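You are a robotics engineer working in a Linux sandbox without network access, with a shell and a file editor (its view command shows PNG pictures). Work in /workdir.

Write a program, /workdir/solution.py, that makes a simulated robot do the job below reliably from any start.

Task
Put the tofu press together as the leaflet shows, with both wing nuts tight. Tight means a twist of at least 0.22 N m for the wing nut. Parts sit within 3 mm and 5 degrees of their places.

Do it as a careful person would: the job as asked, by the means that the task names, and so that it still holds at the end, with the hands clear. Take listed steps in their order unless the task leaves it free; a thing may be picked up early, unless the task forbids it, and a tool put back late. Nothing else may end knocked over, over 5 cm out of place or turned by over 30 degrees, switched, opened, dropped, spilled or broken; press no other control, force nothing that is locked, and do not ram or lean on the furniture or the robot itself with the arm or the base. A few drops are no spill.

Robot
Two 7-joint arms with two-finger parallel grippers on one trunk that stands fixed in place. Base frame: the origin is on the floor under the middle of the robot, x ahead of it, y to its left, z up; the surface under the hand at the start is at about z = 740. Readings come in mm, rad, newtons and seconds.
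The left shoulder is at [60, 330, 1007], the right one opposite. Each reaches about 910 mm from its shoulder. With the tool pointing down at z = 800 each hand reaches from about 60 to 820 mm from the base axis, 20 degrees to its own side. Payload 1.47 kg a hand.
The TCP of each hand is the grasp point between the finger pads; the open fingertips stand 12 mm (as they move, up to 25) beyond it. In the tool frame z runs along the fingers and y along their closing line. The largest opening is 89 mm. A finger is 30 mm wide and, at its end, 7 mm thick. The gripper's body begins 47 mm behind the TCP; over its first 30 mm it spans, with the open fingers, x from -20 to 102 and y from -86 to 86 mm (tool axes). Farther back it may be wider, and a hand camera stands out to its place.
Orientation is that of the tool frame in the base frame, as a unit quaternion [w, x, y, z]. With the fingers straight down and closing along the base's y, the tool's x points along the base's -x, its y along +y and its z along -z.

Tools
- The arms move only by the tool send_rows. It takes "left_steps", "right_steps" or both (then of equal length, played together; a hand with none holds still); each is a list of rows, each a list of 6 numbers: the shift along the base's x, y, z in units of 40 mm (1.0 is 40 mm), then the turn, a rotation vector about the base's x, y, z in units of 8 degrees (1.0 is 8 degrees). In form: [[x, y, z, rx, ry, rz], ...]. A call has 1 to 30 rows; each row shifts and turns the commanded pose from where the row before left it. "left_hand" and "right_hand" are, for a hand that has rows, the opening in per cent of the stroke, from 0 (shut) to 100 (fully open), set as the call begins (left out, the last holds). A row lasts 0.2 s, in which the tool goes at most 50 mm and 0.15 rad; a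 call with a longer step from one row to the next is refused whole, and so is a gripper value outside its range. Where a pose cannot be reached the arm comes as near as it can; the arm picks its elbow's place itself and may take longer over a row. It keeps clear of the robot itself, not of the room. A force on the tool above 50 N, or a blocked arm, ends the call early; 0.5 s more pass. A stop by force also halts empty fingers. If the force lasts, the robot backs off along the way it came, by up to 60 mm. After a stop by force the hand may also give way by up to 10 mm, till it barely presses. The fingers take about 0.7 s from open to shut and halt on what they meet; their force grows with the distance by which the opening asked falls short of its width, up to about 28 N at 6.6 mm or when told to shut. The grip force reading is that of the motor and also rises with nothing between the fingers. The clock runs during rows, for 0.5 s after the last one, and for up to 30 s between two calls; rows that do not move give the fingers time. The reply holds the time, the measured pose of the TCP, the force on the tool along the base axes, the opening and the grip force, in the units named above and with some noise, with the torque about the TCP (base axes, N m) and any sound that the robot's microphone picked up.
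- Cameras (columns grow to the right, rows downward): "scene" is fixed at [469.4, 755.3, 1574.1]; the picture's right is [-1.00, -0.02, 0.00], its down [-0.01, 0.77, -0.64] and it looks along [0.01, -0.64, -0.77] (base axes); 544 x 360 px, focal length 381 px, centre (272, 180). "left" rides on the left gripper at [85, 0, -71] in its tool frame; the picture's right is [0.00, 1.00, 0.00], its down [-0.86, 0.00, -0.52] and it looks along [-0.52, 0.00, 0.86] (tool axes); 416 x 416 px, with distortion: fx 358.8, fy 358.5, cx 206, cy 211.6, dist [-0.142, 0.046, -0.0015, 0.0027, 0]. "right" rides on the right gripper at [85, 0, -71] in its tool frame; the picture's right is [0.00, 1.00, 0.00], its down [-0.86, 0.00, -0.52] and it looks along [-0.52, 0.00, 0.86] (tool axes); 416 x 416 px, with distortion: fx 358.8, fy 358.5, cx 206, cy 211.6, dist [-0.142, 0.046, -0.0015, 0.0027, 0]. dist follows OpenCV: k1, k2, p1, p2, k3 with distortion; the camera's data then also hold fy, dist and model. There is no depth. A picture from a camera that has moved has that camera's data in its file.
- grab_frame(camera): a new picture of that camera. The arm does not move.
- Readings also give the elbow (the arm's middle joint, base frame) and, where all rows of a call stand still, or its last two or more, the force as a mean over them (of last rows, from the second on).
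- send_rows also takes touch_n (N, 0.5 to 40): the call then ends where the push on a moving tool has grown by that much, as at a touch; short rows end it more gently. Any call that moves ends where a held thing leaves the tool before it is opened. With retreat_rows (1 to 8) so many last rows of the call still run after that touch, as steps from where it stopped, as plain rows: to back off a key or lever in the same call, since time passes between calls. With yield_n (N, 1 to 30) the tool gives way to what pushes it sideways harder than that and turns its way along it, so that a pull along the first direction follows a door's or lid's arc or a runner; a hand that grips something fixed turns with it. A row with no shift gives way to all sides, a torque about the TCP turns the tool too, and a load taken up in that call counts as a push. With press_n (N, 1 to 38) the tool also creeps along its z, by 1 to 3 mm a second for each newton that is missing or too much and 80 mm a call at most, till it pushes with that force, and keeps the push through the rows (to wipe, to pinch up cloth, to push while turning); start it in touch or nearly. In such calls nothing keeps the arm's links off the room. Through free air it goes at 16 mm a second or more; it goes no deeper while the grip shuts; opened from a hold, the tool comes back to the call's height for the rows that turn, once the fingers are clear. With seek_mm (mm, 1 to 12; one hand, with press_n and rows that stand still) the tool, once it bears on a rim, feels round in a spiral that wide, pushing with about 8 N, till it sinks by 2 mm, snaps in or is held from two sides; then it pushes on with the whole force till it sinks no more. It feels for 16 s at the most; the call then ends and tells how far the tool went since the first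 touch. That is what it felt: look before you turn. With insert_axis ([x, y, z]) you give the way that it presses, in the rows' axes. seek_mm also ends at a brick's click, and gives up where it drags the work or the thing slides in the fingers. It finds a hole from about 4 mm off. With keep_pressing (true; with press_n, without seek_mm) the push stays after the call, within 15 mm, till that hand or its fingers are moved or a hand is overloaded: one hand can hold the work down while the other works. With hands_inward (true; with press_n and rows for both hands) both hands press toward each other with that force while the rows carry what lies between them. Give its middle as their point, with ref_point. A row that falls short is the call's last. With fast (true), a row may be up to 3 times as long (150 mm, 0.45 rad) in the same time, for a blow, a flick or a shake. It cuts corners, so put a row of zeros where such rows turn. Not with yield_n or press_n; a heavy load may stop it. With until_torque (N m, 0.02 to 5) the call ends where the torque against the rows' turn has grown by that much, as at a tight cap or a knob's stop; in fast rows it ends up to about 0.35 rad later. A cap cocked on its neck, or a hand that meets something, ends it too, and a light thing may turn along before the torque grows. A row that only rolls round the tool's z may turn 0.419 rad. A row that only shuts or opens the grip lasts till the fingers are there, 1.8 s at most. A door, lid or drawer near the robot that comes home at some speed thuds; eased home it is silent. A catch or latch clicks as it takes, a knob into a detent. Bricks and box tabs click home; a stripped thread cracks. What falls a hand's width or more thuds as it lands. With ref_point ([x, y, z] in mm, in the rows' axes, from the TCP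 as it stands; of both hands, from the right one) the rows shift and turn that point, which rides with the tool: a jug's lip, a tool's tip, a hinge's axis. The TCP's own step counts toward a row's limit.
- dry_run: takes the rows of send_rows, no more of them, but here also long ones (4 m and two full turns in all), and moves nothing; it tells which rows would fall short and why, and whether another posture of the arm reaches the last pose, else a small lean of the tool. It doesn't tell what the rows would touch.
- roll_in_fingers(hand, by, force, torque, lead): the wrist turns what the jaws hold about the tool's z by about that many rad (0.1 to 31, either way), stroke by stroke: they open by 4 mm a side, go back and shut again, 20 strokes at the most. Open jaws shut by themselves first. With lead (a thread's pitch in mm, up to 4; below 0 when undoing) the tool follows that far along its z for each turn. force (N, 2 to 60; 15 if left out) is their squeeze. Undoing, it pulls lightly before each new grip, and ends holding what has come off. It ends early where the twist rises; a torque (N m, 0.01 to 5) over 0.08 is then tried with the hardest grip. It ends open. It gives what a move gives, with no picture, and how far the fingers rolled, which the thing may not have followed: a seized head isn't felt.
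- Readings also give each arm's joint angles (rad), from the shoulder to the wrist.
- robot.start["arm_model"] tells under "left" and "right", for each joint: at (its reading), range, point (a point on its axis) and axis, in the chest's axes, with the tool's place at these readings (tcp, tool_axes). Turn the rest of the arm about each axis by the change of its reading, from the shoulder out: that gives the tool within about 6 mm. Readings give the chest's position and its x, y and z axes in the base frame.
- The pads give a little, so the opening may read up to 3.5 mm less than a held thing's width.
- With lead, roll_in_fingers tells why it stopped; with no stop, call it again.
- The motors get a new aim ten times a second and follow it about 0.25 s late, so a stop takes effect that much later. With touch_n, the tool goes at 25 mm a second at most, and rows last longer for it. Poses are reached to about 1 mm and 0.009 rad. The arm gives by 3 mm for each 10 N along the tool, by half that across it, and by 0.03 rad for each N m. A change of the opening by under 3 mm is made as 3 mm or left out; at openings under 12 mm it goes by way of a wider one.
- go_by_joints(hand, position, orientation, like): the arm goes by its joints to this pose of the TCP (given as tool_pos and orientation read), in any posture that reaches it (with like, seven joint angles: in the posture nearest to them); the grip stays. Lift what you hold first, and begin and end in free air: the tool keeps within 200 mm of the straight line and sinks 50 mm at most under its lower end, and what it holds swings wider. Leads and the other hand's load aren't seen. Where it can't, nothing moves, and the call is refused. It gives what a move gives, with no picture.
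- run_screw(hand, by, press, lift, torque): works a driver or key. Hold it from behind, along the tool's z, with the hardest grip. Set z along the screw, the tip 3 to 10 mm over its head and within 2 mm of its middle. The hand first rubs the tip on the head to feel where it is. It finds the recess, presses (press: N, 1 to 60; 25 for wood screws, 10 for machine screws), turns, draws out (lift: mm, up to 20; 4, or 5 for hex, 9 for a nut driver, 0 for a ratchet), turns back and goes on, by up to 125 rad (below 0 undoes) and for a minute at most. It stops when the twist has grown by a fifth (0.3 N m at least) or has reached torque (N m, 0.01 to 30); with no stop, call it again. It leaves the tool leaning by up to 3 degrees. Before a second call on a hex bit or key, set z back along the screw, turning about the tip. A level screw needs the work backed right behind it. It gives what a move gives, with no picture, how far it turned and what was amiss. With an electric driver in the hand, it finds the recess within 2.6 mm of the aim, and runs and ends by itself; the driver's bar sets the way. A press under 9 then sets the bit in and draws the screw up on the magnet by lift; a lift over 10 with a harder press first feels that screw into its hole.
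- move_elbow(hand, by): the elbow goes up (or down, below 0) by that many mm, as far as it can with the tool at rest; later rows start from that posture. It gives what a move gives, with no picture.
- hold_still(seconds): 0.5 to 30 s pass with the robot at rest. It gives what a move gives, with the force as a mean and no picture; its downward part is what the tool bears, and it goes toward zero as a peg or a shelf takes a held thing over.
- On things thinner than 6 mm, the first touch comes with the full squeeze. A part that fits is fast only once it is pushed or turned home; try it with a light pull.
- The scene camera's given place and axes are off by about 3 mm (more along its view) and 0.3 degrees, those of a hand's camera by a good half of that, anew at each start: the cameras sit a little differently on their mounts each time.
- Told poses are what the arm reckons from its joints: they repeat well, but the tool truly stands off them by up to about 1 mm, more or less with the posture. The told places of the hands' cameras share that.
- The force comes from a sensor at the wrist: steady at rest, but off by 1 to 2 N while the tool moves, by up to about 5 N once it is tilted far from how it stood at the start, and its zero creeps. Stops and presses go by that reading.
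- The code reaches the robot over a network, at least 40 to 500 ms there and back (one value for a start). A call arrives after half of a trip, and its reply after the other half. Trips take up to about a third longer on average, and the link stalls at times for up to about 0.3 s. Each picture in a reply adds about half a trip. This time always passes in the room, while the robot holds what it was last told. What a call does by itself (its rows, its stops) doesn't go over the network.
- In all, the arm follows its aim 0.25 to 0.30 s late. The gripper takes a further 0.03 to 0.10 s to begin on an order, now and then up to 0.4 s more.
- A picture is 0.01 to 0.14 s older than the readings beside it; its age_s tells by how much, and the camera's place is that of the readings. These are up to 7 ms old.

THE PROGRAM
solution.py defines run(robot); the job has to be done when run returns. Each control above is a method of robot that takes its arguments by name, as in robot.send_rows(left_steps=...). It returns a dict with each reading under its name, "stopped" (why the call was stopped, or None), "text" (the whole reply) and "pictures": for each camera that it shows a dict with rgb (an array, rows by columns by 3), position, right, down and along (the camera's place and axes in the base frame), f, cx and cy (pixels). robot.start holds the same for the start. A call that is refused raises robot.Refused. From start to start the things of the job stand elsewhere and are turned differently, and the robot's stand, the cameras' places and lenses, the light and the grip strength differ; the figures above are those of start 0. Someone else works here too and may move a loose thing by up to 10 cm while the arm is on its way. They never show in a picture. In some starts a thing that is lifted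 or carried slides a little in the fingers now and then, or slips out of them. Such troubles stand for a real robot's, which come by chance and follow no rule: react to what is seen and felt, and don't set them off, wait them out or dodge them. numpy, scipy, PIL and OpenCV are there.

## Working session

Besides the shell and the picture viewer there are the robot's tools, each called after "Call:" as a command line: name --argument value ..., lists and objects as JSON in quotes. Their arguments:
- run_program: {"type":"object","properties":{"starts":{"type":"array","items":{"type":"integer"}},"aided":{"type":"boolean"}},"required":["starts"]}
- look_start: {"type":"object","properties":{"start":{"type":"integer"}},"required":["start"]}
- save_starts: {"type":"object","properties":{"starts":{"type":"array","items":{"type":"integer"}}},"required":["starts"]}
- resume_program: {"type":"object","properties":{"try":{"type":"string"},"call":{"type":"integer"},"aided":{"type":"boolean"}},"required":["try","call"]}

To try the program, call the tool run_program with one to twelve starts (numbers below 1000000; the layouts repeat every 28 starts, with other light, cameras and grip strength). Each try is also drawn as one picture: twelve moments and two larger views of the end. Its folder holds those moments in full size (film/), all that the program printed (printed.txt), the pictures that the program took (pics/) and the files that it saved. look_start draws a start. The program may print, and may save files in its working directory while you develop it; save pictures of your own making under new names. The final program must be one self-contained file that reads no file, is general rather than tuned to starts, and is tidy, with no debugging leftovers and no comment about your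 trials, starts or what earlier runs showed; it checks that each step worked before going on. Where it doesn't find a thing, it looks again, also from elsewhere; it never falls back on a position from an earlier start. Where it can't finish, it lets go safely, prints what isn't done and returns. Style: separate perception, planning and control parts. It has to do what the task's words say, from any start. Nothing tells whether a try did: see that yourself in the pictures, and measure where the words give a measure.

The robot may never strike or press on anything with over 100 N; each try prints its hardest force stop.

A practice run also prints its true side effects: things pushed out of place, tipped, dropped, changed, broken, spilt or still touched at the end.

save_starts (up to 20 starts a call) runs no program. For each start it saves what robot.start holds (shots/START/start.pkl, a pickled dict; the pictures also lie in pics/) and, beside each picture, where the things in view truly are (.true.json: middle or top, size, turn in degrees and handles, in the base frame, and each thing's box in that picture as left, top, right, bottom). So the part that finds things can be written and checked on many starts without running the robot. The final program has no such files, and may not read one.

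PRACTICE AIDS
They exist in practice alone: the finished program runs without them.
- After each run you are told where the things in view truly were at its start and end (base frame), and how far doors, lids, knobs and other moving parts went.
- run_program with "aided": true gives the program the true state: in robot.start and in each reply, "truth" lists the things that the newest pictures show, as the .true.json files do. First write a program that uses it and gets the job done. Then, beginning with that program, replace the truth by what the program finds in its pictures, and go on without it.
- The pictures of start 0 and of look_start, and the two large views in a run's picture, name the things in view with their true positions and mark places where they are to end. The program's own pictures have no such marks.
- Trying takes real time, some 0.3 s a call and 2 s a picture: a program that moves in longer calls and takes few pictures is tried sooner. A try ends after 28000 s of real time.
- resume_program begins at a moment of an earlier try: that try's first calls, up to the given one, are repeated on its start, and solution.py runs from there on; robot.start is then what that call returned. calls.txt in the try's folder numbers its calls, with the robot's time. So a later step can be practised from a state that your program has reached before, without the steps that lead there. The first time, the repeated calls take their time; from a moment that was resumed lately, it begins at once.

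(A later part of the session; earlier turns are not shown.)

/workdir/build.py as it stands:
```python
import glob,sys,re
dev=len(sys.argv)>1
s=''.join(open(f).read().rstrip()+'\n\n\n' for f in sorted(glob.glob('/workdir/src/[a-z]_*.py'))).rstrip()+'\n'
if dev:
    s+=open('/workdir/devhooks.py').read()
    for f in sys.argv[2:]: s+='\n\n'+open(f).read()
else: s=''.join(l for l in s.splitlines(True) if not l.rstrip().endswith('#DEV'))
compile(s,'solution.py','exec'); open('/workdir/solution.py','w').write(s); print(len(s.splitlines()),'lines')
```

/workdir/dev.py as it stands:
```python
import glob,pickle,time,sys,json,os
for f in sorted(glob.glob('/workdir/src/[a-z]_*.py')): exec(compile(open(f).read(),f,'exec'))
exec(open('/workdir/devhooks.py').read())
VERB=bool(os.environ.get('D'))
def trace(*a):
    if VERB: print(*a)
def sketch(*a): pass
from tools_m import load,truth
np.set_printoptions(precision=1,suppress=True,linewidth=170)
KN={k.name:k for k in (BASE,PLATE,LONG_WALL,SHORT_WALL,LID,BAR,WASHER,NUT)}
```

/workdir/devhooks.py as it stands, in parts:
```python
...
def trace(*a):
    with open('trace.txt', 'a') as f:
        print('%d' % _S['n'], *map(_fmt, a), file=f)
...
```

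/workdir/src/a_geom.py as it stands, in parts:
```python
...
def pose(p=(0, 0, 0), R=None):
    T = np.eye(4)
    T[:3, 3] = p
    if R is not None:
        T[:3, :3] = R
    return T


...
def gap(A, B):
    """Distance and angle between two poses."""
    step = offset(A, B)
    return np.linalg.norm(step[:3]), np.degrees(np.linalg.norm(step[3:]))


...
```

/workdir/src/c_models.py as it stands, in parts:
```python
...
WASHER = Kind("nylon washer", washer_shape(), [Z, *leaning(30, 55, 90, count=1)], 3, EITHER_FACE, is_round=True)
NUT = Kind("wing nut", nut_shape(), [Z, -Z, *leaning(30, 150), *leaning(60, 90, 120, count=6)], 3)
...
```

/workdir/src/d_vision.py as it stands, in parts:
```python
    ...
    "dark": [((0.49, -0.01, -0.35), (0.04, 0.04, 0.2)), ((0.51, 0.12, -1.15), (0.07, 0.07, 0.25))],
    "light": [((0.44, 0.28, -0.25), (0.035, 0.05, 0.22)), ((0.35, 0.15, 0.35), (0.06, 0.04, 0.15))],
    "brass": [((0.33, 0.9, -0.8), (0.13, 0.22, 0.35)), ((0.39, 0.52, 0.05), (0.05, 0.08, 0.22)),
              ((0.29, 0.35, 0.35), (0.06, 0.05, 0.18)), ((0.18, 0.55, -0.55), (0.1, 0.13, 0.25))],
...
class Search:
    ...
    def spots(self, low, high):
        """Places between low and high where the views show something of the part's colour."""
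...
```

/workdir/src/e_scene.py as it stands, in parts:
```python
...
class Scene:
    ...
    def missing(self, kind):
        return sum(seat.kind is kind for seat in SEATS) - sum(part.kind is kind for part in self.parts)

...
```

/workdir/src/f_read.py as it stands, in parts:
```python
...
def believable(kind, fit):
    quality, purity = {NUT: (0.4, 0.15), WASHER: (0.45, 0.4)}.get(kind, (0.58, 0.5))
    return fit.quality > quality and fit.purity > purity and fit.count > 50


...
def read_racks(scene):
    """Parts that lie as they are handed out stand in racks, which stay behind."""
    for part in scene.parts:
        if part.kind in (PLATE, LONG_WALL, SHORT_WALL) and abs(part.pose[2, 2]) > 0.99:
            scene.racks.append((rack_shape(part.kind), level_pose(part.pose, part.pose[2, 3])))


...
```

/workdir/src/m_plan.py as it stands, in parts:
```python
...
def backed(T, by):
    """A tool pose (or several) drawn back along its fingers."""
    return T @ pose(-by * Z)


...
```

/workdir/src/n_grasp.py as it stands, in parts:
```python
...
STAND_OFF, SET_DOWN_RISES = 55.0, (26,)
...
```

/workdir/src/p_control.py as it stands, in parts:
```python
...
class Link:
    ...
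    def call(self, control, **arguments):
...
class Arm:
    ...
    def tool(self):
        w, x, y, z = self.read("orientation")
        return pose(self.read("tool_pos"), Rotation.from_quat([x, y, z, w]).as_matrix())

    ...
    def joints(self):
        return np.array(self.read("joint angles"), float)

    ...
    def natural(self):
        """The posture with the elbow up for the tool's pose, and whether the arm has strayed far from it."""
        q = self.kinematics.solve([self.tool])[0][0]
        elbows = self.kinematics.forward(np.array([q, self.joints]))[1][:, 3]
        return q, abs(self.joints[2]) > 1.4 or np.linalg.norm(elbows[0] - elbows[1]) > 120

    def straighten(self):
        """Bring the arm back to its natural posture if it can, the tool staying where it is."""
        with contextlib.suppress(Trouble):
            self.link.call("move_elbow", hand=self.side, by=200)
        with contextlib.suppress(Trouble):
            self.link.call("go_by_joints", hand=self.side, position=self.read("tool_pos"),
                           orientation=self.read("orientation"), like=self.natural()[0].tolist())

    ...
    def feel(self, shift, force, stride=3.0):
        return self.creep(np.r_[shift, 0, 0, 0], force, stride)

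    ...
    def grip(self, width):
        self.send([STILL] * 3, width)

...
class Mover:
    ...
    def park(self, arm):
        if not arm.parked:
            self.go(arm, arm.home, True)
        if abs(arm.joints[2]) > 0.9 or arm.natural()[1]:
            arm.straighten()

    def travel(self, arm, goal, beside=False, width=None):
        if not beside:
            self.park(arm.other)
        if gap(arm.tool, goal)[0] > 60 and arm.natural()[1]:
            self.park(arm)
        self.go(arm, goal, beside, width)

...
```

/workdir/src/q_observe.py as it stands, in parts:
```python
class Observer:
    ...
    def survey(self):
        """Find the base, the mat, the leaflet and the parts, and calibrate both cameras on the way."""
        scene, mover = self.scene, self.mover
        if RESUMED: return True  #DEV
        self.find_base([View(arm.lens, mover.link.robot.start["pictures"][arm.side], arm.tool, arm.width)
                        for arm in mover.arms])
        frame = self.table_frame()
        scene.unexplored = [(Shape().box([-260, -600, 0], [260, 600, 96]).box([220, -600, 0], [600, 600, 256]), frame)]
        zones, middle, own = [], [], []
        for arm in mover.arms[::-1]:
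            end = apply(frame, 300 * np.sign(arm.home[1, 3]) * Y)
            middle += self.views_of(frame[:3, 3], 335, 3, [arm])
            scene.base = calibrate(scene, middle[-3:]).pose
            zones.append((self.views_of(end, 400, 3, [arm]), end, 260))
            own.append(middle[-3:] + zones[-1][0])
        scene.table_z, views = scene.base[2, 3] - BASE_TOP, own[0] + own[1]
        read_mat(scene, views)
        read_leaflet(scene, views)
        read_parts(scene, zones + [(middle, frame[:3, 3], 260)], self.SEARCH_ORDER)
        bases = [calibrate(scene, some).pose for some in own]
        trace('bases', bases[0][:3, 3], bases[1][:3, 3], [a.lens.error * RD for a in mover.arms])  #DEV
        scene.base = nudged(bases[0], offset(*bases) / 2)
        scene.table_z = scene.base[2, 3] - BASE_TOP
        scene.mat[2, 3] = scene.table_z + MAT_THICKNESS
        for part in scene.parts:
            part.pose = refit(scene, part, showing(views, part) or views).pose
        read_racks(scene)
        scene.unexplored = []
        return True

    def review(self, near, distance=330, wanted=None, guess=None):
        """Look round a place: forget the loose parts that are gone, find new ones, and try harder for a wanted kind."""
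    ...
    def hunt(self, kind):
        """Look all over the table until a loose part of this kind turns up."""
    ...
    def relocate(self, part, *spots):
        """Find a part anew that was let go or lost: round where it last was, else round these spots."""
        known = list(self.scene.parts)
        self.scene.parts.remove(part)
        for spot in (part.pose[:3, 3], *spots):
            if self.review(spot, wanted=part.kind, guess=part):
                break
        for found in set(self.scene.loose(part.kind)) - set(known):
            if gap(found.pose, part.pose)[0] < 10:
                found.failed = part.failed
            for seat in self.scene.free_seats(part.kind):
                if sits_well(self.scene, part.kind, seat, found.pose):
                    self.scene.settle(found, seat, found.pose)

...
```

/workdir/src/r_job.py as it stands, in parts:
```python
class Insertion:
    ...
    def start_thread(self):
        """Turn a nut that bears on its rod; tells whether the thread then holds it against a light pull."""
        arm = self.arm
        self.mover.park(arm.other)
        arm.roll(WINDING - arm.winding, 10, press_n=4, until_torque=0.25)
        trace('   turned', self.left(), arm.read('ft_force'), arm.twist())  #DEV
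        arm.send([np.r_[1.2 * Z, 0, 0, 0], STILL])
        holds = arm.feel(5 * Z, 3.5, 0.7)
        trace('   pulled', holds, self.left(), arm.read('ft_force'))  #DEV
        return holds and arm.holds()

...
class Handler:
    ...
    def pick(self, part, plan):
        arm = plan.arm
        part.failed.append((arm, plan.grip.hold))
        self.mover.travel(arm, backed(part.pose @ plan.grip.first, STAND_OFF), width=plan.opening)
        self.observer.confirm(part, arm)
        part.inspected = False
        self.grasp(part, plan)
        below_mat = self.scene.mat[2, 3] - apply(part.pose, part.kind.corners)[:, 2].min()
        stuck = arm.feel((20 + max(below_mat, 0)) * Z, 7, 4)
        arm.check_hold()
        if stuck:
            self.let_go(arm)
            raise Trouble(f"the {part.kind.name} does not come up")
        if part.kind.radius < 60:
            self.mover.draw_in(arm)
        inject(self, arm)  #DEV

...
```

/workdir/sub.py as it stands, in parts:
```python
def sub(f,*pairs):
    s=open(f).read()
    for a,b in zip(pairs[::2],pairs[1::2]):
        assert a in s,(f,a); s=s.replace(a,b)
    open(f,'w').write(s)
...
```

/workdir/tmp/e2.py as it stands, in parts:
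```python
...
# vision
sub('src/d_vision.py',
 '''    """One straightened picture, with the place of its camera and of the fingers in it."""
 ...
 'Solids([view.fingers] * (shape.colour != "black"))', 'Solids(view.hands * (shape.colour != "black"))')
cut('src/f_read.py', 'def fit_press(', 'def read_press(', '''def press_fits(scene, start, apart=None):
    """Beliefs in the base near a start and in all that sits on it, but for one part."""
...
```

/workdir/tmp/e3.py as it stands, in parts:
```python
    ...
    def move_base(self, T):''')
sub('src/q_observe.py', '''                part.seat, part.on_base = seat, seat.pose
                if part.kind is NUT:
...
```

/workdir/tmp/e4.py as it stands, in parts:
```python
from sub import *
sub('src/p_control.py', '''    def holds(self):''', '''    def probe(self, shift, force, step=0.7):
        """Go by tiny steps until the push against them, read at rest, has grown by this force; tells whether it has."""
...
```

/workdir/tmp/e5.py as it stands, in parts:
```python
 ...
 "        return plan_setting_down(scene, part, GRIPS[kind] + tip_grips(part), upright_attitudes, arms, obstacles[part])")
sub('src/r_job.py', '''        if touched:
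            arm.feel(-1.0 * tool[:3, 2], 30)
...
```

View /workdir/tmp/m.png

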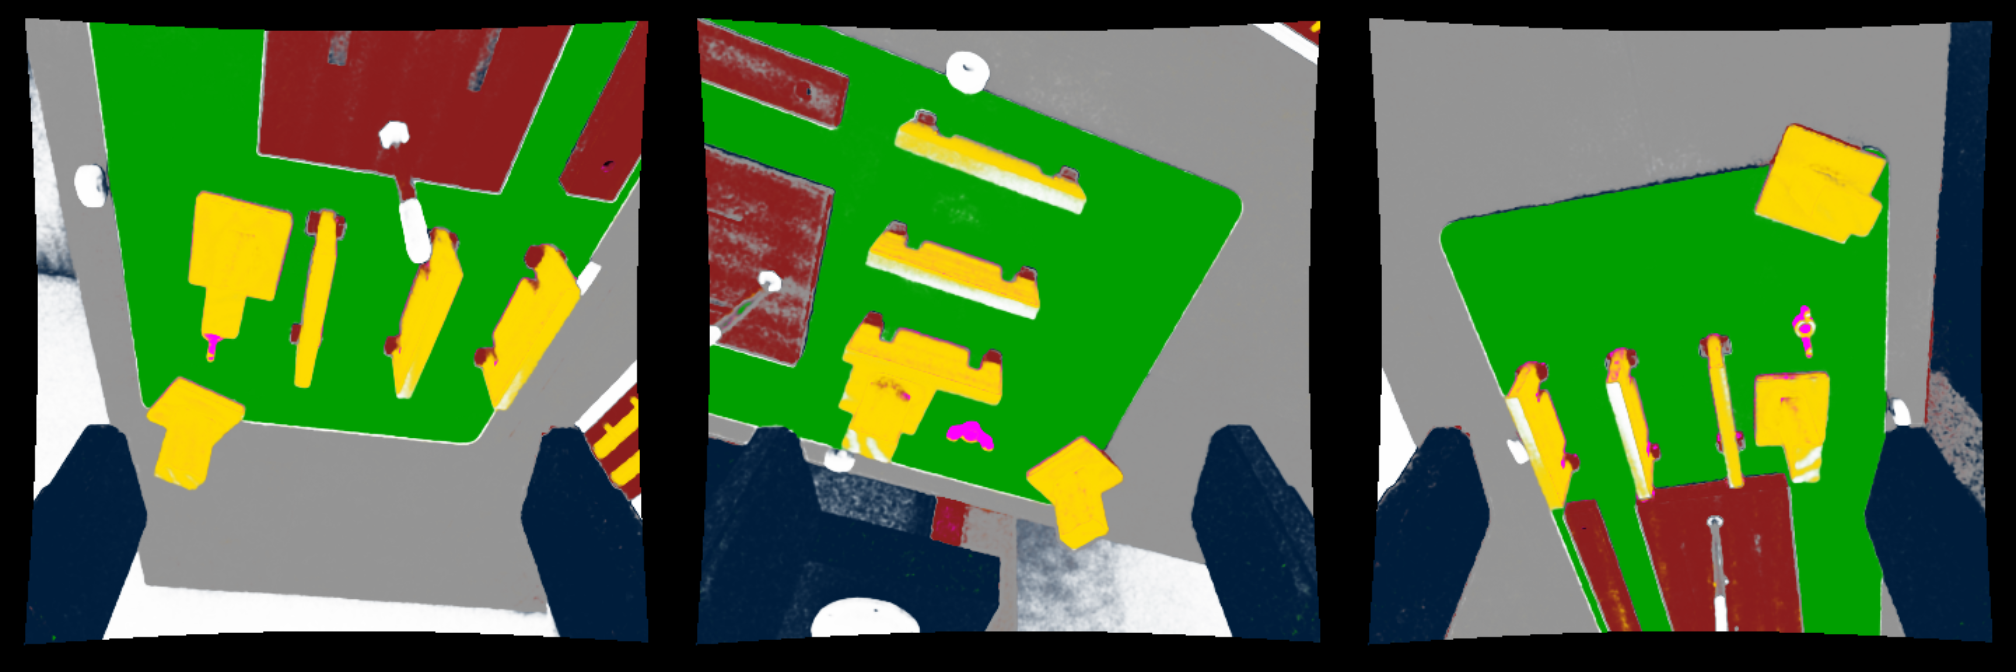

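```bash
cd /workdir && cat > tmp/e1.py <<'EOF'
from sub import *
sub('src/d_vision.py','''    "light": [((0.44, 0.28, -0.25), (0.035, 0.05, 0.22)), ((0.35, 0.15, 0.35), (0.06, 0.04, 0.15))],
''','''    "light": [((0.44, 0.28, -0.25), (0.035, 0.05, 0.22)), ((0.35, 0.15, 0.35), (0.06, 0.04, 0.15)),
              ((0.22, 0.05, 0.4), (0.045, 0.045, 0.12))],
''')
sub('src/f_read.py','''    quality, purity = {NUT: (0.4, 0.15), WASHER: (0.45, 0.4)}.get(kind, (0.58, 0.5))
''','''    quality, purity = {NUT: (0.4, 0.15), WASHER: (0.45, 0.4)}.get(kind, (0.58, 0.3 if fit.quality > 0.72 else 0.5))
''')
sub('src/q_observe.py','''        read_racks(scene)
''','''        for kind in self.SEARCH_ORDER:
            while scene.missing(kind) and not kind.small:
                self.hunt(kind)
        read_racks(scene)
''','''        """Find a part anew that was let go or lost: round where it last was, else round these spots."""''',
'''        """Find a part anew that was let go or lost: round these spots or where it last was, a large one anywhere."""''',
'''        for spot in (part.pose[:3, 3], *spots):
            if self.review(spot, wanted=part.kind, guess=part):
                break
''','''        seen = any(self.review(spot, wanted=part.kind, guess=part) for spot in (*spots, part.pose[:3, 3]))
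        if not (seen or part.kind.small):
            self.hunt(part.kind)
''')
sub('src/p_control.py','''    def straighten(self):
        """Bring the arm back to its natural posture if it can, the tool staying where it is."""
        with contextlib.suppress(Trouble):
            self.link.call("move_elbow", hand=self.side, by=200)
''','''    def raise_elbow(self):
        with contextlib.suppress(Trouble):
            self.link.call("move_elbow", hand=self.side, by=200)

    def straighten(self):
        """Bring the arm back to its natural posture if it can, the tool staying where it is."""
        self.raise_elbow()
''','''    def travel(self, arm, goal, beside=False, width=None):
        if not beside:
            self.park(arm.other)
        if gap(arm.tool, goal)[0] > 60 and arm.natural()[1]:
            self.park(arm)
''','''    def unwind(self, arm):
        """Bring an arm that has strayed back to its natural posture: by its elbow, else at home."""
        if arm.natural()[1]:
            trace('   strayed', arm.side, arm.joints, arm.natural()[0])  #DEV
            arm.raise_elbow()
        if abs(arm.joints[2]) > 1.4 if arm.held else arm.natural()[1]:
            trace('   still strayed', arm.side, arm.joints)  #DEV
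            self.park(arm)

    def travel(self, arm, goal, beside=False, width=None):
        if not beside:
            self.park(arm.other)
        if gap(arm.tool, goal)[0] > 60:
            self.unwind(arm)
''')
sub('src/r_job.py','''        self.mover.travel(arm, backed(part.pose @ plan.grip.first, STAND_OFF), width=plan.opening)
''','''        self.mover.park(arm.other)
        self.mover.unwind(arm)
        self.mover.travel(arm, backed(part.pose @ plan.grip.first, STAND_OFF), width=plan.opening)
''','''        stuck = arm.feel((20 + max(below_mat, 0)) * Z, 7, 4)
''','''        lifted = arm.tool[2, 3] + 20 + max(below_mat, 0)
        stuck = all(arm.feel((lifted - arm.tool[2, 3]) * Z, 7, 4) for _ in range(2))
''')
EOF
PYTHONPATH=$PYTHONPATH:/workdir python tmp/e1.py && PYTHONPATH=$PYTHONPATH:/workdir python tmp/s7.py | head -4; cat t_survey.py; ls runs; cat src/n_grasp.py
```

```text
[(3, 'left'), (6, 'right'), (8, 'right'), (10, 'right'), (12, 'right'), (14, 'right'), (16, 'right'), (19, 'left'), (21, 'left'), (23, 'left'), (25, 'left'), (27, 'left'), (29, 'left')]
0 [ 550. -295.  779.] 0 0.85 0.75 604
0 [ 550. -295.  779.] 0 0.85 0.75 604
0 [ 550. -295.  779.] 0 0.85 0.75 604
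from dev import *
import dev
dev.DEBUG=len(sys.argv)>2
for f in sorted(glob.glob(f'runs/00[89]_start{sys.argv[1]}/rec.pkl')):
    t0=time.process_time()
    D=pickle.load(open(f,'rb')); n=int(f.split('start')[1].split('/')[0]); TR=truth(n%28)
    L={}; V=[]
    for r in D['rec']:
        L.setdefault(r['side'],Lens(r['picture'],r['tool'])); V.append(View(L[r['side']],r['picture'],r['tool'],r['width']))
    sc=Scene(); b=np.array([t for t in TR if t['name']=='press base'][0]['centre']); b[2]=776
    sc.base=level_pose(pose(b+[2,-2,0],turn(Z,90.5)),777)
    out=[]
    for vs in (V[1:4],V[7:10]):
        F=calibrate(sc,vs); out.append(F.pose[:3,3]-b); sc.base=F.pose
    sc.table_z=sc.base[2,3]-36
    read_mat(sc,V); read_leaflet(sc,V)
    c=sc.base[:3,3]
    read_parts(sc,[(V[4:7],c-300*Y,260),(V[1:4]+V[7:10],c,260),(V[10:13],c+300*Y,260)],[BAR,PLATE,LONG_WALL,LID,SHORT_WALL,WASHER,NUT])
    for vs in (V[1:7],V[7:13]):
        F=calibrate(sc,vs); out.append(F.pose[:3,3]-b)
    lf=[t for t in TR if 'leaflet' in t['name']]
    print(n,'base err',*out,'mat',sc.mat[:2,3]-b[:2],round(heading(sc.mat),1),'%.0fs'%(time.process_time()-t0))
    s=''
    for p in sc.parts:
        F=refit(sc,p,[v for v in V if v.at(v.lens.valid,p.pose[:3,3])])
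        cen=apply(F.pose,p.kind.skin); 
        t=min((t for t in TR if t['name']==p.kind.name),key=lambda t:np.linalg.norm(t['centre']-F.pose[:3,3]))
        tl=angle(F.pose[:3,2],Z)
        if p.kind in(WASHER,BAR,PLATE): tl=min(tl,180-tl); t=dict(t,tilt=min(t['tilt'],180-t['tilt']))
        s+=' %s %.1f/%.0f/%.2f'%(p.kind.name.split()[p.kind.name.endswith('wall')-1][:3],np.linalg.norm(t['centre']-F.pose[:3,3]),tl-t['tilt'],F.quality)
    print('  ',len(sc.parts),s)
002_start1
004_start17
005_start0
006_start1
007_start1
008_start0
008_start2
009_start32
009_start35
009_start38
009_start44
009_start48
009_start49
009_start52
009_start55
010_start12
011_start12
012_start1
012_start3
013_start1
014_start3
015_start3
016_start3
017_start18
017_start22
018_start18
019_start18
020_start18
021_start7
022_start7
023_start7
class Grip:
    """A way to pinch a part: the tool's pose in the part's frame, at first and once the pads have squared it."""

    def __init__(self, hold, width, cost, skew=0, seats=True, firm=True, grounded=False):
        self.hold, self.width, self.cost, self.skew = hold, width, cost, skew
        self.seats, self.firm, self.grounded = seats, firm, grounded
        pivot = pose((fingertip(width) - 10) * Z)
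        self.first = hold @ pivot @ pose(R=turn(X, skew)) @ inv(pivot) if skew else hold


def pinches(axis, width, points, depths, sides=(0,), tilts=range(0, 360, 15), skews=(0,), cost=0.0, seats=True):
    """Grips that close along an axis on a point, which lies some depth up the pads and aside of their middle."""
    grips, ahead = [], -Z if abs(axis[2]) < 0.5 else Y
    for tilt, y in itertools.product(tilts, (axis, -axis)):
        z = turn(axis, tilt) @ ahead
        R = np.array([np.cross(y, z), y, z]).T
        for (point, extra), depth, side, skew in itertools.product(points.items(), depths, sides, skews):
            hold = pose(point - R @ [side, 0, fingertip(width) - depth], R)
            total = cost + extra + 3 * depths.index(depth) + 0.5 * abs(side) + (8 + 1.5 * abs(skew)) * bool(skew)
            grips.append(Grip(hold, width, total, skew, seats))
    return grips


def both_ways(costs):
    """Points along a part's x, to either side of its middle, with their costs."""
    return {(k * x, y, z): cost for (x, y, z), cost in costs.items() for k in (-1, 1)}


def bar_grips():
    points = both_ways({(55, 0, 0): 0, (25, 0, 0): 2, (75, 0, 0): 4, (92, 0, 0): 8})
    grips = pinches(Y, 30, points, (6, 3), (0, 7, -7), skews=(0, 5, -5, 10, -10))
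    for grip in grips:
        sees_a_hole = abs(apply(grip.hold, [85, 0, -71])[0]) > ROD_X + 5
        grip.cost += 0 if sees_a_hole else 25
    return grips + pinches(Z, 18, both_ways({(0, 8, 0): 0, (0, -8, 0): 0, (40, 8, 0): 3, (40, -8, 0): 3}), (6, 3),
                           cost=5, seats=False)


def wall_grips(points, depths, height):
    upright = pinches(Y, 10, both_ways(points), depths, skews=(0, 4, -4, 8, -8))
    return upright + pinches(Z, height, both_ways({(0, 0, 0): 0, (39, 0, 0): 2}), (3.5,), (0, 8, -8), cost=5, seats=False)


MIDDLE = {(0, 0, 0): 0}
GRIPS = {
    PLATE: pinches(Y, 58, both_ways({(0, 0, 0): 0, (25, 0, 0): 4}), (3, 2), (0, 8, -8, 12, -12)),
    LONG_WALL: wall_grips({(0, 0, 22): 0, (39, 0, 22): 4}, (15, 9), 68),
    SHORT_WALL: wall_grips({(0, 0, 18): 0, (8, 0, 18): 2, (14, 0, 18): 4}, (11, 7, 3), 52),
    LID: pinches(Y, 20, {(0, 0, 27): 0}, (9, 5), (0, 7, -7)) + pinches(X, 35, {(0, 0, 27): 3}, (9, 5), (0, 7, -7))
    + pinches(Y, 58, {(0, 0, -31): 8}, (4,), seats=False) + pinches(X, 66, {(0, 0, -31): 8}, (4,), seats=False),
    BAR: bar_grips(),
    WASHER: [grip for yaw in range(0, 180, 15)
             for grip in pinches(turn(Z, yaw) @ X, 24.5, MIDDLE, (3, 5, 2), (0, 5, -5, 9, -9, 12, -12), range(0, 360, 18))]
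    + pinches(Z, 8, MIDDLE, (-2, -5), (0, 6, -6, 10, -10), cost=5, seats=False),
    NUT: pinches(Y, 15.5, {(0, 0, -5): 0}, (4,), tilts=(0,))
    + pinches(X, 42, {(0, 0, 6): 0}, (5, 4, 3), (0, 3, -3, 6, -6, 9, -9), range(0, 360, 10), seats=False)
    + pinches(Y, 15.5, {(0, 0, -5): 6}, (5, 3), (0, 6, -6), seats=False)
    + pinches(Z, 22, {(0, 0, 0): 10}, (5, 3), (0, 4, -4), seats=False),
}
SELF_RIGHTING = {NUT: 30, WASHER: 45, BAR: 40, LID: 18, PLATE: 20}   # the lean from which a part falls into place
STAND_OFF, SET_DOWN_RISES = 55.0, (26,)
WINDING = 115.0   # how far a wrist rolls either way without the elbow having to give
MEETING = np.array([450.0, 0.0, 920.0])   # about where both hands reach well
BY_THE_HUB = pose((fingertip(15.5) - 6) * Z, turn(Z, -8) @ DOWN)   # the tool in the frame of a nut that it turns


def rough_grips(part):
    """Pinches from above on whatever a small part offers as it lies; it may turn in them."""
    if not part.kind.small:
        return []
    grips, points = [], apply(part.pose, part.kind.shape.edge)
    for yaw, pitch, side, depth in itertools.product(range(0, 360, 15), (0, 20, -20), (0, 6, -6, 11, -11),
                                                     (8, 5, 2, -2)):
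        frame = pose(part.pose[:3, 3], yawed(yaw, pitch)) @ pose([side, 0, depth])
        local = apply(inv(frame), points)
        local = local[(np.abs(local[:, 0]) < 13) & (local[:, 2] < -1.5)]
        if len(local) > 0.15 * len(points):
            low, high = local[:, 1].min(), local[:, 1].max()
            ends = [local[np.abs(local[:, 1] - y) < 0.7][:, ::2] for y in (low, high)]
            askew = np.degrees(np.arctan2(np.linalg.norm(ends[0][:, None] - ends[1], axis=2).min(), high - low))
            margin = min(np.minimum(15 - np.abs(end[:, 0]), -end[:, 1]).max() for end in ends)
            tool = frame @ pose([0, (low + high) / 2, -fingertip(high - low)])
            cost = 10 + 0.4 * askew + 3 * max(0, 5 - margin) + 0.3 * abs(side) + 0.5 * (8 - depth)
            grips.append(Grip(inv(part.pose) @ tool, 2 * np.ceil((high - low) / 2), cost, seats=False, firm=False))
    return grips


def tip_grips(part):
    """Pinches from above on both wing tips of a nut on its side, with the fingertips down on the ground."""
    if part.kind is not NUT or abs(part.pose[2, 2]) > 0.55 or abs(part.pose[2, 0]) > 0.4:
        return []
    across, grips = unit(part.pose[:3, 0] * [1, 1, 0.1]), []
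    tips, ground = apply(part.pose, 7 * Z)[:2], apply(part.pose, NUT.shape.edge)[:, 2].min()
    for y, lean, side, height in itertools.product((across, -across), (0, 5, -5), (0, 4, -4, 8, -8), (1.2, 2.0, 2.8)):
        z = turn(y, lean) @ unit(np.cross(y, np.cross(y, Z)))
        R = np.array([np.cross(y, z), y, z]).T
        tool = pose(np.r_[tips, ground + height + 0.27 * abs(lean)] - R @ [side, 0, fingertip(41)], R)
        grips.append(Grip(inv(part.pose) @ tool, 41, height + 0.5 * abs(side) + 2 * abs(lean), seats=False, grounded=True))
    return grips


def grips_for(part):
    """The firm grips on a part as it lies; on a nut whose wings are near the ground, not the shallow ones."""
    tips = tip_grips(part)
    return tips + [grip for grip in GRIPS[part.kind] if not (tips and grip.width > 40)]


class Plan:
    """Which arm takes a part how (from the other's hand, if there is a giver), and where it brings it from how far above."""

    def __init__(self, cost, arm, grip, opening, giver=None):
        self.cost, self.arm, self.grip, self.opening, self.giver = cost, arm, grip, opening, giver
        self.goal = self.rise = self.seat = None

    def leading_to(self, goal, cost, rise=None):
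        plan = copy.copy(self)
        plan.goal, plan.cost, plan.rise = goal, cost, rise
        return plan


def lean_cost(tools):
    lean = np.degrees(np.arccos(np.clip(-tools[..., 2, 2], -1, 1)))
    return np.where(lean < 68, 0.14 * lean + 0.3 * np.maximum(lean - 40, 0), np.inf)


def tightness(obstacles, tools, widths, moves, least=2.4):
    """The cost of little room for the hand at tool poses and after some moves; below it 2 mm less will do."""
    room = np.zeros(len(tools))
    for width in np.unique(widths):
        i = np.flatnonzero(widths == width)
        room[i] = 8.0
        for move in moves:
            i = i[room[i] >= least]
            if len(i):
                room[i] = np.minimum(room[i], obstacles.clearance(hand_shape(width), pose(2 * Z) @ move(tools[i]), 8.0))
    return np.where(room >= least, 1.2 * (8 - room) + 20 * np.maximum(2.4 - room, 0), np.inf)


def drawn_back(*distances):
    return [lambda tools, d=d: backed(tools, d) for d in distances]


def lifted(*heights):
    return [lambda tools, h=h: pose(h * Z) @ tools for h in heights]


def cheapest(costs, count):
    order = np.argsort(costs)[:count]
    return order[np.isfinite(costs[order])]


def pick_plans(part, grips, arms, obstacles):
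    """The ways in which the arms can take a part as it lies, the best first."""
    tools = part.pose @ np.array([grip.first for grip in grips])
    costs = np.array([grip.cost for grip in grips]) + lean_cost(tools)
    costs[~np.any([arm.kinematics.may_reach(tools) for arm in arms], 0)] = np.inf
    order = cheapest(costs, 3000)
    grips, tools, costs = [grips[i] for i in order], tools[order], costs[order]
    widths, itself = np.array([grip.width for grip in grips]), Solids([(part.kind.shape, part.pose)])
    best, openings = np.full(len(grips), np.inf), widths.copy()
    for spare, extra in ((14, 0), (8, 3)):
        wide = np.minimum(widths + spare, STROKE)
        cost = extra + tightness(obstacles[None], tools, wide, drawn_back(0, 15, 35, STAND_OFF), 1.2)
        cost += tightness(itself, pose(-2 * Z) @ tools, wide, drawn_back(0)) * 0.01
        openings, best = np.where(cost < best, wide, openings), np.minimum(cost, best)
    costs = costs + best + 0.01 * tightness(obstacles[None], tools, widths + 1, drawn_back(0) + lifted(12), 1.2)
    plans = []
    for arm in arms:
        order = cheapest(np.where(arm.kinematics.may_reach(tools), costs, np.inf), 700)
        if len(order):
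            ends = backed(tools[order], STAND_OFF)
            effort = np.max([strain(arm.kinematics, T, obstacles[arm])
                             for T in (tools[order], ends, pose(20 * Z) @ tools[order])], 0)
            effort[obstacles[arm].clearance(body_shape(), ends, 5.0) < 4] = np.inf
            plans += [Plan(costs[i] + e + part.blame(arm, grips[i]), arm, grips[i], openings[i])
                      for i, e in zip(order, effort) if np.isfinite(e)]
    return sorted(plans, key=lambda plan: plan.cost)


def best_plan(picks, goals_of, obstacles, rises):
    """The cheapest pick together with a goal, from goals_of(grip), at which the hand can let go."""
    best, pairs = None, []
    for n, pick in enumerate(picks):
        if best is None or pick.cost < best.cost:
            pairs += [(pick, goal, extra) for goal, extra in goals_of(pick.grip)]
        if len(pairs) < 300 and n + 1 < len(picks):
            continue
        for arm in dict.fromkeys(pick.arm for pick, _, _ in pairs):
            mine = [pair for pair in pairs if pair[0].arm is arm]
            tools = np.array([goal @ pick.grip.hold for pick, goal, _ in mine])
            costs = np.array([pick.cost + extra for pick, _, extra in mine]) + lean_cost(tools)
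            widths = np.array([pick.grip.width + 10 for pick, _, _ in mine])
            i = np.flatnonzero((costs < (best.cost if best else np.inf)) & arm.kinematics.may_reach(tools))
            room = tightness(obstacles[arm], tools[i], widths[i], drawn_back(0, 20, 45) + lifted(10, 25, rises[0]))
            i, room = i[np.isfinite(room)], room[np.isfinite(room)]
            if len(i):
                low, *high = (strain(arm.kinematics, pose(h * Z) @ tools[i], obstacles[arm]) for h in (0, *rises))
                totals = costs[i] + room + np.maximum(low, high) + 5 * np.arange(len(rises))[:, None]
                level, k = np.unravel_index(np.argmin(totals), totals.shape)
                if totals[level, k] < (best.cost if best else np.inf):
                    pick, goal, _ = mine[i[k]]
                    best = pick.leading_to(goal, totals[level, k], rises[level])
        pairs = []
    return best


def meeting_attitude(giver, second, yaw=0, tilt=0):
    """A part's pose, round the origin, at which two hands that hold it both come from above and from their own sides."""
    a, b = giver.grip.hold[:3, 2], second.hold[:3, 2]
    across, down, inward = unit(a - b), unit(a + b), -np.sign(giver.arm.home[1, 3]) * Y
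    R = np.array([np.cross(inward, -Z), inward, -Z]).T @ np.array([np.cross(across, down), across, down])
    return pose(R=turn(Z, yaw) @ turn(X, tilt) @ R) @ pose(-(giver.grip.hold + second.hold)[:3, 3] / 2)


def meeting_strain(giver, taker, seconds, poses, obstacles):
    """How awkward it is for both arms to hold a part at these poses, the taker by these holds."""
    return sum(np.maximum(*(strain(arm.kinematics, backed(tools, back), obstacles) for back in (0, STAND_OFF)))
               for arm, tools in ((giver.arm, poses @ giver.grip.hold), (taker, poses @ seconds)))


def passing_plans(part, arms, obstacles):
    """The ways in which a hand can get a part, by a grip that seats it, from the other hand; the best first."""
    square = [grip for grip in GRIPS[part.kind] if not grip.skew]
    seconds = [grip for grip in square if grip.seats and abs(grip.hold[2, 2]) > 0.7 and np.isfinite(
        min(lean_cost(pose(R=S) @ grip.hold) for S in part.kind.symmetry))]
    seconds = sorted(seconds, key=lambda grip: grip.cost - 5 * abs(grip.hold[2, 2]))[:120]
    holds, widths = np.array([grip.hold for grip in seconds]), np.array([grip.width + 14 for grip in seconds])
    picks, plans = pick_plans(part, square, arms, obstacles), []
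    for giving, taker in (arms, arms[::-1]):
        pairs = []
        for giver in [pick for pick in picks if pick.arm is giving][:40]:
            hand = Solids([(hand_shape(giver.grip.width + 10), backed(giver.grip.hold, back)) for back in (0, 45)])
            apart = np.degrees(np.arccos(np.clip(holds[:, :3, 2] @ giver.grip.hold[:3, 2], -1, 1)))
            room = np.where((apart > 50) & (apart < 135), 0.05 * np.abs(apart - 90), np.inf)
            for i in np.flatnonzero(np.isfinite(room)):
                clear = hand.clearance(hand_shape(widths[i]), [holds[i], backed(holds[i], 40)], 25.0).min()
                if clear > 6:
                    pairs.append((giver.cost + seconds[i].cost + room[i] + 0.6 * (25 - clear), giver, i))
        for i in {pair[2] for pair in pairs}:
            options = sorted((pair for pair in pairs if pair[2] == i), key=lambda pair: pair[0])[:4]
            for cost, giver, _ in options:
                poses = np.array([shifted(meeting_attitude(giver, seconds[i], yaw), MEETING) for yaw in (0, 30, -30)])
                cost += meeting_strain(giver, taker, holds[i], poses, Solids([])).min()
                if np.isfinite(cost):
                    plans.append(Plan(cost + part.blame(taker, seconds[i]), taker, seconds[i], widths[i], giver))
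    return sorted(plans, key=lambda plan: plan.cost)


def plan_meeting(scene, part, plan, obstacles):
    """Complete a plan with the place where the hands meet: low, and rather not over the press."""
    giver, second = plan.giver, plan.grip.hold
    poses = np.array([shifted(meeting_attitude(giver, plan.grip, yaw, tilt), MEETING + shift)
                      for yaw in (0, 30, -30) for tilt in (0, 20, -20)
                      for shift in itertools.product((-80, 0, 80), (-180, -90, 0, 90, 180), (-70, -20, 40))])
    costs = meeting_strain(giver, plan.arm, second, poses, obstacles) + 0.04 * (poses[:, 2, 3] - scene.table_z)
    costs += 0.05 * np.maximum(0, 230 - np.linalg.norm(poses[:, :2, 3] - scene.base[:2, 3], axis=1))
    both = Shape().add(part.kind.shape).add(hand_shape(giver.opening), giver.grip.hold)
    for back in (0, STAND_OFF):
        both.add(hand_shape(plan.opening), backed(second, back))
    for i in cheapest(costs, len(costs)):
        if obstacles.clearance(both, [poses[i]])[0] > 25:
            plan.giver = giver.leading_to(poses[i], costs[i])
            return plan
    return None


def plan_seating(scene, part, picks, obstacles):
    """The best of some picks that puts a part on a free seat; a washer may slide down the last bit by itself."""
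    kind, seats = part.kind, scene.free_seats(part.kind)
    goals = [(raised(scene.base @ seat.pose, above) @ pose(R=turn(Z, yaw) @ S), above * (kind is WASHER))
             for seat in seats for yaw in (range(0, 360, 20) if kind.small else (0,))
             for S in kind.symmetry[::2 if kind.small else 1] for above in {WASHER: (0, 7), NUT: (7,)}.get(kind, (0,))]
    plan = best_plan(picks, lambda grip: [(T, cost) for T, cost in goals if T[2] @ grip.hold[:, 2] < -0.37], obstacles,
                     (seats[0].entry + 45, seats[0].entry + 22))
    if plan:
        plan.seat = min(seats, key=lambda seat: gap(scene.base @ seat.pose, plan.goal)[0])
        plan.goal = pose((scene.base @ plan.seat.pose)[:3, 3], plan.goal[:3, :3])
        if kind is NUT:
            winding = plan.arm.kinematics.winding([plan.goal @ plan.grip.hold])[0]
            plan.goal = plan.goal @ pose(R=turn(Z, winding + WINDING - 20))
    return plan


def plan_turning(nut, arms, obstacles):
    """The arm that turns a nut best, and its pose on the nut with room for a long stroke."""
    tools, options = np.array([nut @ pose(R=turn(Z, yaw)) @ BY_THE_HUB for yaw in (0, 180)]), []
    for arm in arms:
        windings = arm.kinematics.winding(tools)
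        k = np.argmin(np.abs(windings + 40))
        halfway = tools[k] @ pose(R=turn(Z, -windings[k]))
        options.append((strain(arm.kinematics, [halfway, backed(halfway, 25)], obstacles).max(), arm, tools[k]))
    cost, arm, tool = min(options, key=lambda option: option[0])
    if not np.isfinite(cost):
        raise Trouble("no hand can reach the wing nut")
    return arm, tool


def free_places(scene, part, arms):
    """Level poses on the mat where a part has room round it and is handy for its seat, each with a cost."""
    kind, obstacles = part.kind, Solids(scene.things([part]) + scene.walls)
    seat = (scene.base @ scene.free_seats(kind)[0].pose)[:2, 3]
    grid = itertools.product(np.arange(-390, 391, 30), np.arange(-135, 136, 15))
    spots = apply(scene.mat, [(x, y, -kind.corners[:, 2].min()) for x, y in grid])
    poses = np.array([pose(p, turn(Z, yaw)) for p in spots for yaw in ((0,) if kind.small else range(0, 180, 30))])
    reach = np.abs(kind.corners).max(0)
    if kind.small:
        reach[:2] = kind.radius
    footprint = Shape().box(-reach, reach)
    corners = (inv(scene.mat) @ poses)[:, :2] @ np.c_[footprint.corners()[0], np.ones(8)].T
    border = (MAT_HALF - np.abs(corners).max(2)).min(1)
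    poses, border = poses[border > 0], border[border > 0]
    low, high = (obstacles.clearance(footprint, pose(height * Z) @ poses, 70.0) for height in (0, 70))
    room = np.minimum(low + 30 * kind.small, high)
    costs = np.where(low < 12, np.inf, 0.45 * (70 - room)) + 0.05 * np.maximum(np.abs(poses[:, 0, 3] - 490) - 70, 0)
    costs += (0.06 if kind.small else 0.01) * np.linalg.norm(poses[:, :3, 3] - part.pose[:3, 3], axis=1)
    if kind.small:
        low_way = np.linspace(part.pose[:3, 3], poses[:, :3, 3], 12) + 60 * Z
        costs += 0.6 * np.maximum(60 - border, 0) + 15 * (obstacles.distance(low_way).min(0) < 30)
    costs += np.min([sum(0.2 * np.maximum(np.linalg.norm(spot - arm.kinematics.shoulder[:2], axis=-1) - 600, 0)
                         for spot in (poses[:, :2, 3], seat)) for arm in arms], 0)
    best = best_apart(poses[:, :3, 3], poses[:, :3, :3], -costs, 70, 20, 8 if kind.small else 12)
    turns = range(0, 360, 30) if kind.small else (0, 180)
    return [(poses[i] @ pose(R=turn(Z, yaw)), costs[i]) for i in best if np.isfinite(costs[i]) for yaw in turns]


@functools.lru_cache(None)
def hand_corners(width):
    return np.vstack([hand_shape(width + spare).corners().reshape(-1, 3) for spare in (0, 10)])


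def lowest_pose(kind, grip, attitude):
    """A part in this attitude over a free place, as low as it and the hand can go; and how far it then falls."""
    rest = -(kind.corners @ attitude[2]).min()
    height = max(rest, 1.0 - apply(pose(R=attitude) @ grip.hold, hand_corners(grip.width))[:, 2].min())
    return pose((height + kind.corners[:, 2].min()) * Z, attitude), height - rest


def upright_attitudes(part, grip):
    """Attitudes from which a part falls upright, leaning so as to bring the hand more above it; with costs."""
    for S in part.kind.symmetry[::2]:
        fingers = S @ grip.hold[:3, 2]
        for lean in np.linspace(0, SELF_RIGHTING.get(part.kind, 0), 4):
            if lean == 0 or lean < angle(fingers, -Z):
                yield turn(np.cross(fingers, -Z) + 1e-9 * X, lean) @ S, 0.25 * lean


def any_attitudes(part, grip):
    """Attitudes in which to leave a part, with costs: upright, else on a side, else as it is."""
    R = part.pose[:3, :3]
    up = R[:, np.argmax(np.abs(R[2]))]
    lying = [(swing(up * np.sign(up[2]), Z) @ R, 25), (R, 75)]
    if part.kind is NUT:
        lying[:1] = [(turn(X, k * tilt), cost) for k in (-1, 1) for tilt, cost in ((85, 25), (135, 38))]
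    return list(upright_attitudes(part, grip)) + [(turn(Z, -heading(A)) @ A, cost) for A, cost in lying]


def resting_goals(scene, part, attitudes, arms):
    """A function that gives for a grip the poses, with costs, in which it can set a part down in the open."""
    places = free_places(scene, part, arms)

    @functools.lru_cache(None)
    def goals_of(grip):
        options = []
        for attitude, cost in attitudes(part, grip):
            T, fall = lowest_pose(part.kind, grip, attitude)
            lean = lean_cost(T @ grip.hold)
            if fall < 5 and np.isfinite(lean):
                options.append((cost + 2 * fall + lean, cost + 2 * fall, T))
        if not options:
            return []
        _, cost, T = min(options, key=lambda option: option[0])
        wings_to_robot = [part.kind is NUT and (place @ T)[0, 2] < -0.55 for place, _ in places]
        return [(place @ T, cost + extra + 10 * awkward) for (place, extra), awkward in zip(places, wings_to_robot)]

    return goals_of


def plan_setting_down(scene, part, grips, attitudes, arms, obstacles):
    """How to take a part with one of these grips and set it down in the open in one of these attitudes."""
    goals_of = resting_goals(scene, part, attitudes, arms)
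    grips = [grip for grip in grips if np.isfinite(lean_cost(part.pose @ grip.first)) and goals_of(grip)]
    picks = sorted(pick_plans(part, grips, arms, obstacles) if grips else [],
                   key=lambda pick: pick.cost + min(cost for _, cost in goals_of(pick.grip)))
    return best_plan(picks[:120], goals_of, obstacles, SET_DOWN_RISES)


def plan_putting_back(scene, arm, obstacles):
    """Where an arm can set down what it holds."""
    part, grip = arm.held, Grip(inv(arm.in_hand), round(arm.held_width), 0)
    goals_of = resting_goals(scene, part, any_attitudes, [arm])
    plan = best_plan([Plan(0, arm, grip, None)], goals_of, {arm: obstacles}, SET_DOWN_RISES)
    if not plan:
        raise Trouble(f"there is no place for the {part.kind.name}")
    return plan


def plan_next(scene, kind, arms, obstacles_without):
    """The next part of a kind to take, and where to: to its seat, else to stand upright, else into the open."""
    obstacles = {part: obstacles_without(part) for part in scene.loose(kind)}

    def straight(part):
        picks = pick_plans(part, [grip for grip in GRIPS[kind] if grip.seats], arms, obstacles[part])
        return plan_seating(scene, part, picks, obstacles[part])

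    def righted(part):
        return plan_setting_down(scene, part, grips_for(part), upright_attitudes, arms, obstacles[part])

    def passed(part):
        picks = passing_plans(part, arms, obstacles[part])
        plan = (plan_seating(scene, part, picks, obstacles[part])
                or best_plan(picks, resting_goals(scene, part, upright_attitudes, arms), obstacles[part],
                             SET_DOWN_RISES))
        return plan and plan_meeting(scene, part, plan, obstacles[part][None])

    def moved(part):
        return plan_setting_down(scene, part, grips_for(part) + rough_grips(part), any_attitudes, arms, obstacles[part])

    def options(planner, parts):
        return [(plan, part) for part in parts for plan in [planner(part)] if plan]

    found = options(straight, obstacles)
    if all(plan.cost > 50 for plan, _ in found):
        found += options(righted, [part for part in obstacles if not found or abs(part.pose[2, 2]) < 0.97])
    if all(plan.cost > 60 for plan, _ in found) and not kind.small:
        found += options(passed, [part for part in obstacles if part.pose[2, 2] < 0.9])
    found = found or options(moved, obstacles)
    if not found:
        raise Trouble(f"there is no way to take the {kind.name}")
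    return min(found, key=lambda option: option[0].cost + 15 * (option[0].seat is None))
```

```bash
cd /workdir && time python t_survey.py '*' 2>&1 | cut -c1-260; python build.py dev
```

```text
0 base err [0.5 1.4 1.8] [ 2.  -0.4  0.2] [0.5 1.2 1.3] [ 2.1 -0.2 -0.5] mat [1.6 0.6] 90.0 24s
   13  bar 1.7/1/0.91 pla 1.7/1/0.72 lon 1.9/0/0.81 lon 2.0/0/0.78 lid 1.1/-0/0.73 lid 2.3/-0/0.71 sho 1.7/0/0.84 sho 1.7/0/0.79 sho 1.6/0/0.79 was 1.4/0/0.63 was 1.7/0/0.75 nut 1.2/2/0.64 nut 1.6/0/0.74
2 base err [ 1.1 -0.2  0.5] [-0.6  0.5 -0.1] [ 0.9 -0.4  0.7] [-0.5  0.4  0. ] mat [ 0.6 -0.3] 90.1 28s
   12  bar 0.7/0/0.93 pla 0.8/0/0.79 lon 0.4/0/0.80 lon 0.7/0/0.80 lid 0.7/0/0.80 lid 1.4/0/0.75 sho 1.0/0/0.82 sho 1.3/0/0.79 sho 1.0/0/0.78 was 0.5/0/0.78 nut 1.1/-0/0.66 nut 1.1/0/0.75
32 base err [0.7 0.5 0.2] [ 0.9 -1.1  0.5] [0.6 0.5 0.2] [ 0.8 -1.   0.6] mat [ 1.  -0.6] 90.0 24s
   13  bar 1.0/0/0.92 pla 1.4/0/0.88 lon 1.4/0/0.80 lon 1.4/0/0.79 lid 0.9/0/0.76 lid 0.9/0/0.73 sho 0.8/0/0.83 sho 0.8/0/0.80 sho 0.8/0/0.82 was 0.8/0/0.79 was 1.7/-1/0.65 nut 0.8/0/0.78 nut 1.1/0/0.68
35 base err [-1.4  0.3 -1.4] [ 0.  -0.  -0.5] [-1.3  0.4 -0.6] [-0.1  0.  -0.5] mat [-0.5  0.2] 89.8 26s
   11  bar 1.1/0/0.93 pla 0.4/0/0.84 lon 0.6/0/0.85 lon 0.7/0/0.80 lid 1.0/0/0.77 lid 1.3/0/0.75 sho 1.3/0/0.81 sho 1.3/0/0.83 sho 1.4/0/0.81 nut 1.7/0/0.76 nut 1.5/-0/0.67
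38 base err [ 0.  -0.5  0.1] [-1.   0.  -1.5] [ 0.  -0.6 -0. ] [-1.  -0.  -1.2] mat [-0.  -0.2] 90.1 23s
   13  bar 1.0/0/0.95 pla 1.3/0/0.87 lon 1.4/0/0.82 lon 1.4/0/0.80 lid 1.3/0/0.78 lid 0.4/-1/0.74 sho 1.2/0/0.84 sho 1.1/0/0.84 sho 1.1/0/0.83 was 1.1/0/0.80 was 1.7/0/0.80 nut 1.2/1/0.82 nut 1.3/0/0.79
44 base err [-0.8  1.3 -0.3] [ 1.   0.3 -0.9] [-0.7  1.2 -0.1] [ 0.7  0.3 -0.1] mat [-0.  1.] 89.9 21s
   13  bar 1.1/0/0.90 pla 0.9/0/0.84 lon 0.8/0/0.79 lon 1.3/0/0.78 lid 0.9/0/0.79 lid 1.0/-1/0.72 sho 1.2/0/0.83 sho 1.1/0/0.79 sho 1.2/0/0.80 was 1.0/0/0.79 was 3.7/25/0.43 nut 1.3/0/0.74 nut 1.6/2/0.74
49 base err [ 0.3 -1.1 -0.2] [-0.7  0.6 -0.9] [ 0.4 -1.  -0.1] [-0.8  0.7 -0.8] mat [0.1 0.3] 90.0 22s
   13  bar 0.7/0/0.95 pla 1.0/1/0.84 lon 1.3/0/0.85 lon 1.2/0/0.86 lid 1.0/-1/0.76 lid 1.1/0/0.76 sho 1.2/0/0.87 sho 1.5/0/0.81 sho 1.0/0/0.81 was 0.7/0/0.81 was 0.3/2/0.78 nut 1.1/0/0.76 nut 2.0/2/0.68
52 base err [ 0.4 -0.7 -0.2] [-0.6  0.2 -0.3] [ 0.4 -0.7  0.2] [-0.5  0.  -1. ] mat [ 0.4 -0.6] 90.1 20s
   13  bar 0.4/0/0.95 pla 1.0/1/0.87 lon 0.8/0/0.84 lon 0.8/0/0.81 lid 1.0/0/0.80 lid 1.2/-0/0.72 sho 0.6/0/0.86 sho 1.0/0/0.83 sho 0.9/0/0.84 was 1.2/-0/0.76 was 0.8/0/0.76 nut 0.6/0/0.81 nut 0.6/-0/0.72
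55 base err [-0.   0.2 -0. ] [ 1.   0.6 -0.7] [-0.   0.2 -0. ] [ 1.   0.4 -0.9] mat [0.5 0.5] 90.0 23s
   13  bar 1.2/-0/0.90 pla 0.7/0/0.87 lon 0.8/0/0.84 lon 1.0/0/0.79 lid 0.9/0/0.74 lid 0.3/0/0.77 sho 0.5/0/0.81 sho 0.5/0/0.81 sho 0.5/0/0.83 was 0.7/0/0.82 was 0.9/0/0.80 nut 0.6/0/0.74 nut 1.0/-1/0.72
2647 lines
real	3m46.651s
user	3m40.615s
sys	0m6.075s
```

Call:
run_program --starts '[117]'

```text
start 117: the program ran to its end; ended at 1576 s after 747 calls; force stops 0; side effects: none; picture: runs/024_start117/film.png
truly, at the start (base frame, mm): drain plate middle [555.0, 445.0, 765.0], turned -90.0 degrees; long wall middle [645.0, 445.0, 788.0], turned -90.0 degrees; long wall middle [725.0, 445.0, 788.0], turned -90.0 degrees; short wall middle [575.0, -95.0, 780.0], turned -90.0 degrees; short wall middle [650.0, -95.0, 780.0], turned -90.0 degrees; short wall middle [725.0, -95.0, 780.0], turned -90.0 degrees; pressing lid middle [582.0, -260.0, 791.0], turned 152.0 degrees; pressing lid middle [476.0, -245.0, 791.0], turned 11.0 degrees; press bar middle [725.0, 150.0, 763.0], turned -90.0 degrees; nylon washer middle [414.0, 194.0, 744.0], turned 137.0 degrees; nylon washer middle [463.0, -14.0, 758.0], turned -86.0 degrees; wing nut middle [442.0, 90.0, 762.0], turned -6.0 degrees; wing nut middle [505.0, -150.0, 765.0], turned -90.0 degrees; press base middle [600.0, 150.0, 823.0], turned -90.0 degrees; tofu press board middle [600.0, 150.0, 753.0], turned -90.0 degrees
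truly, at the end (base frame, mm): drain plate middle [603.0, 149.0, 780.0], turned 90.0 degrees; long wall middle [568.0, 150.0, 802.0], turned 90.0 degrees; long wall middle [638.0, 150.0, 802.0], turned 90.0 degrees; short wall middle [603.0, 150.0, 810.0], turned 0.0 degrees; short wall middle [603.0, 72.0, 810.0], turned 180.0 degrees; short wall middle [604.0, 228.0, 810.0], turned 180.0 degrees; pressing lid middle [604.0, 111.0, 821.0], turned -90.0 degrees; pressing lid middle [604.0, 189.0, 821.0], turned -90.0 degrees; press bar middle [604.0, 150.0, 867.0], turned -90.0 degrees; nylon washer middle [604.0, 274.0, 880.0], turned 158.0 degrees; nylon washer middle [603.0, 25.0, 880.0], turned -63.0 degrees; wing nut middle [602.0, 25.0, 895.0], turned -71.0 degrees; wing nut middle [603.0, 275.0, 895.0], turned 57.0 degrees
Trying again: the short wall is not where it was.
Trying again: the short wall is not where it was.
Trying again: the short wall is not where it was.
The press is together and tight.
```

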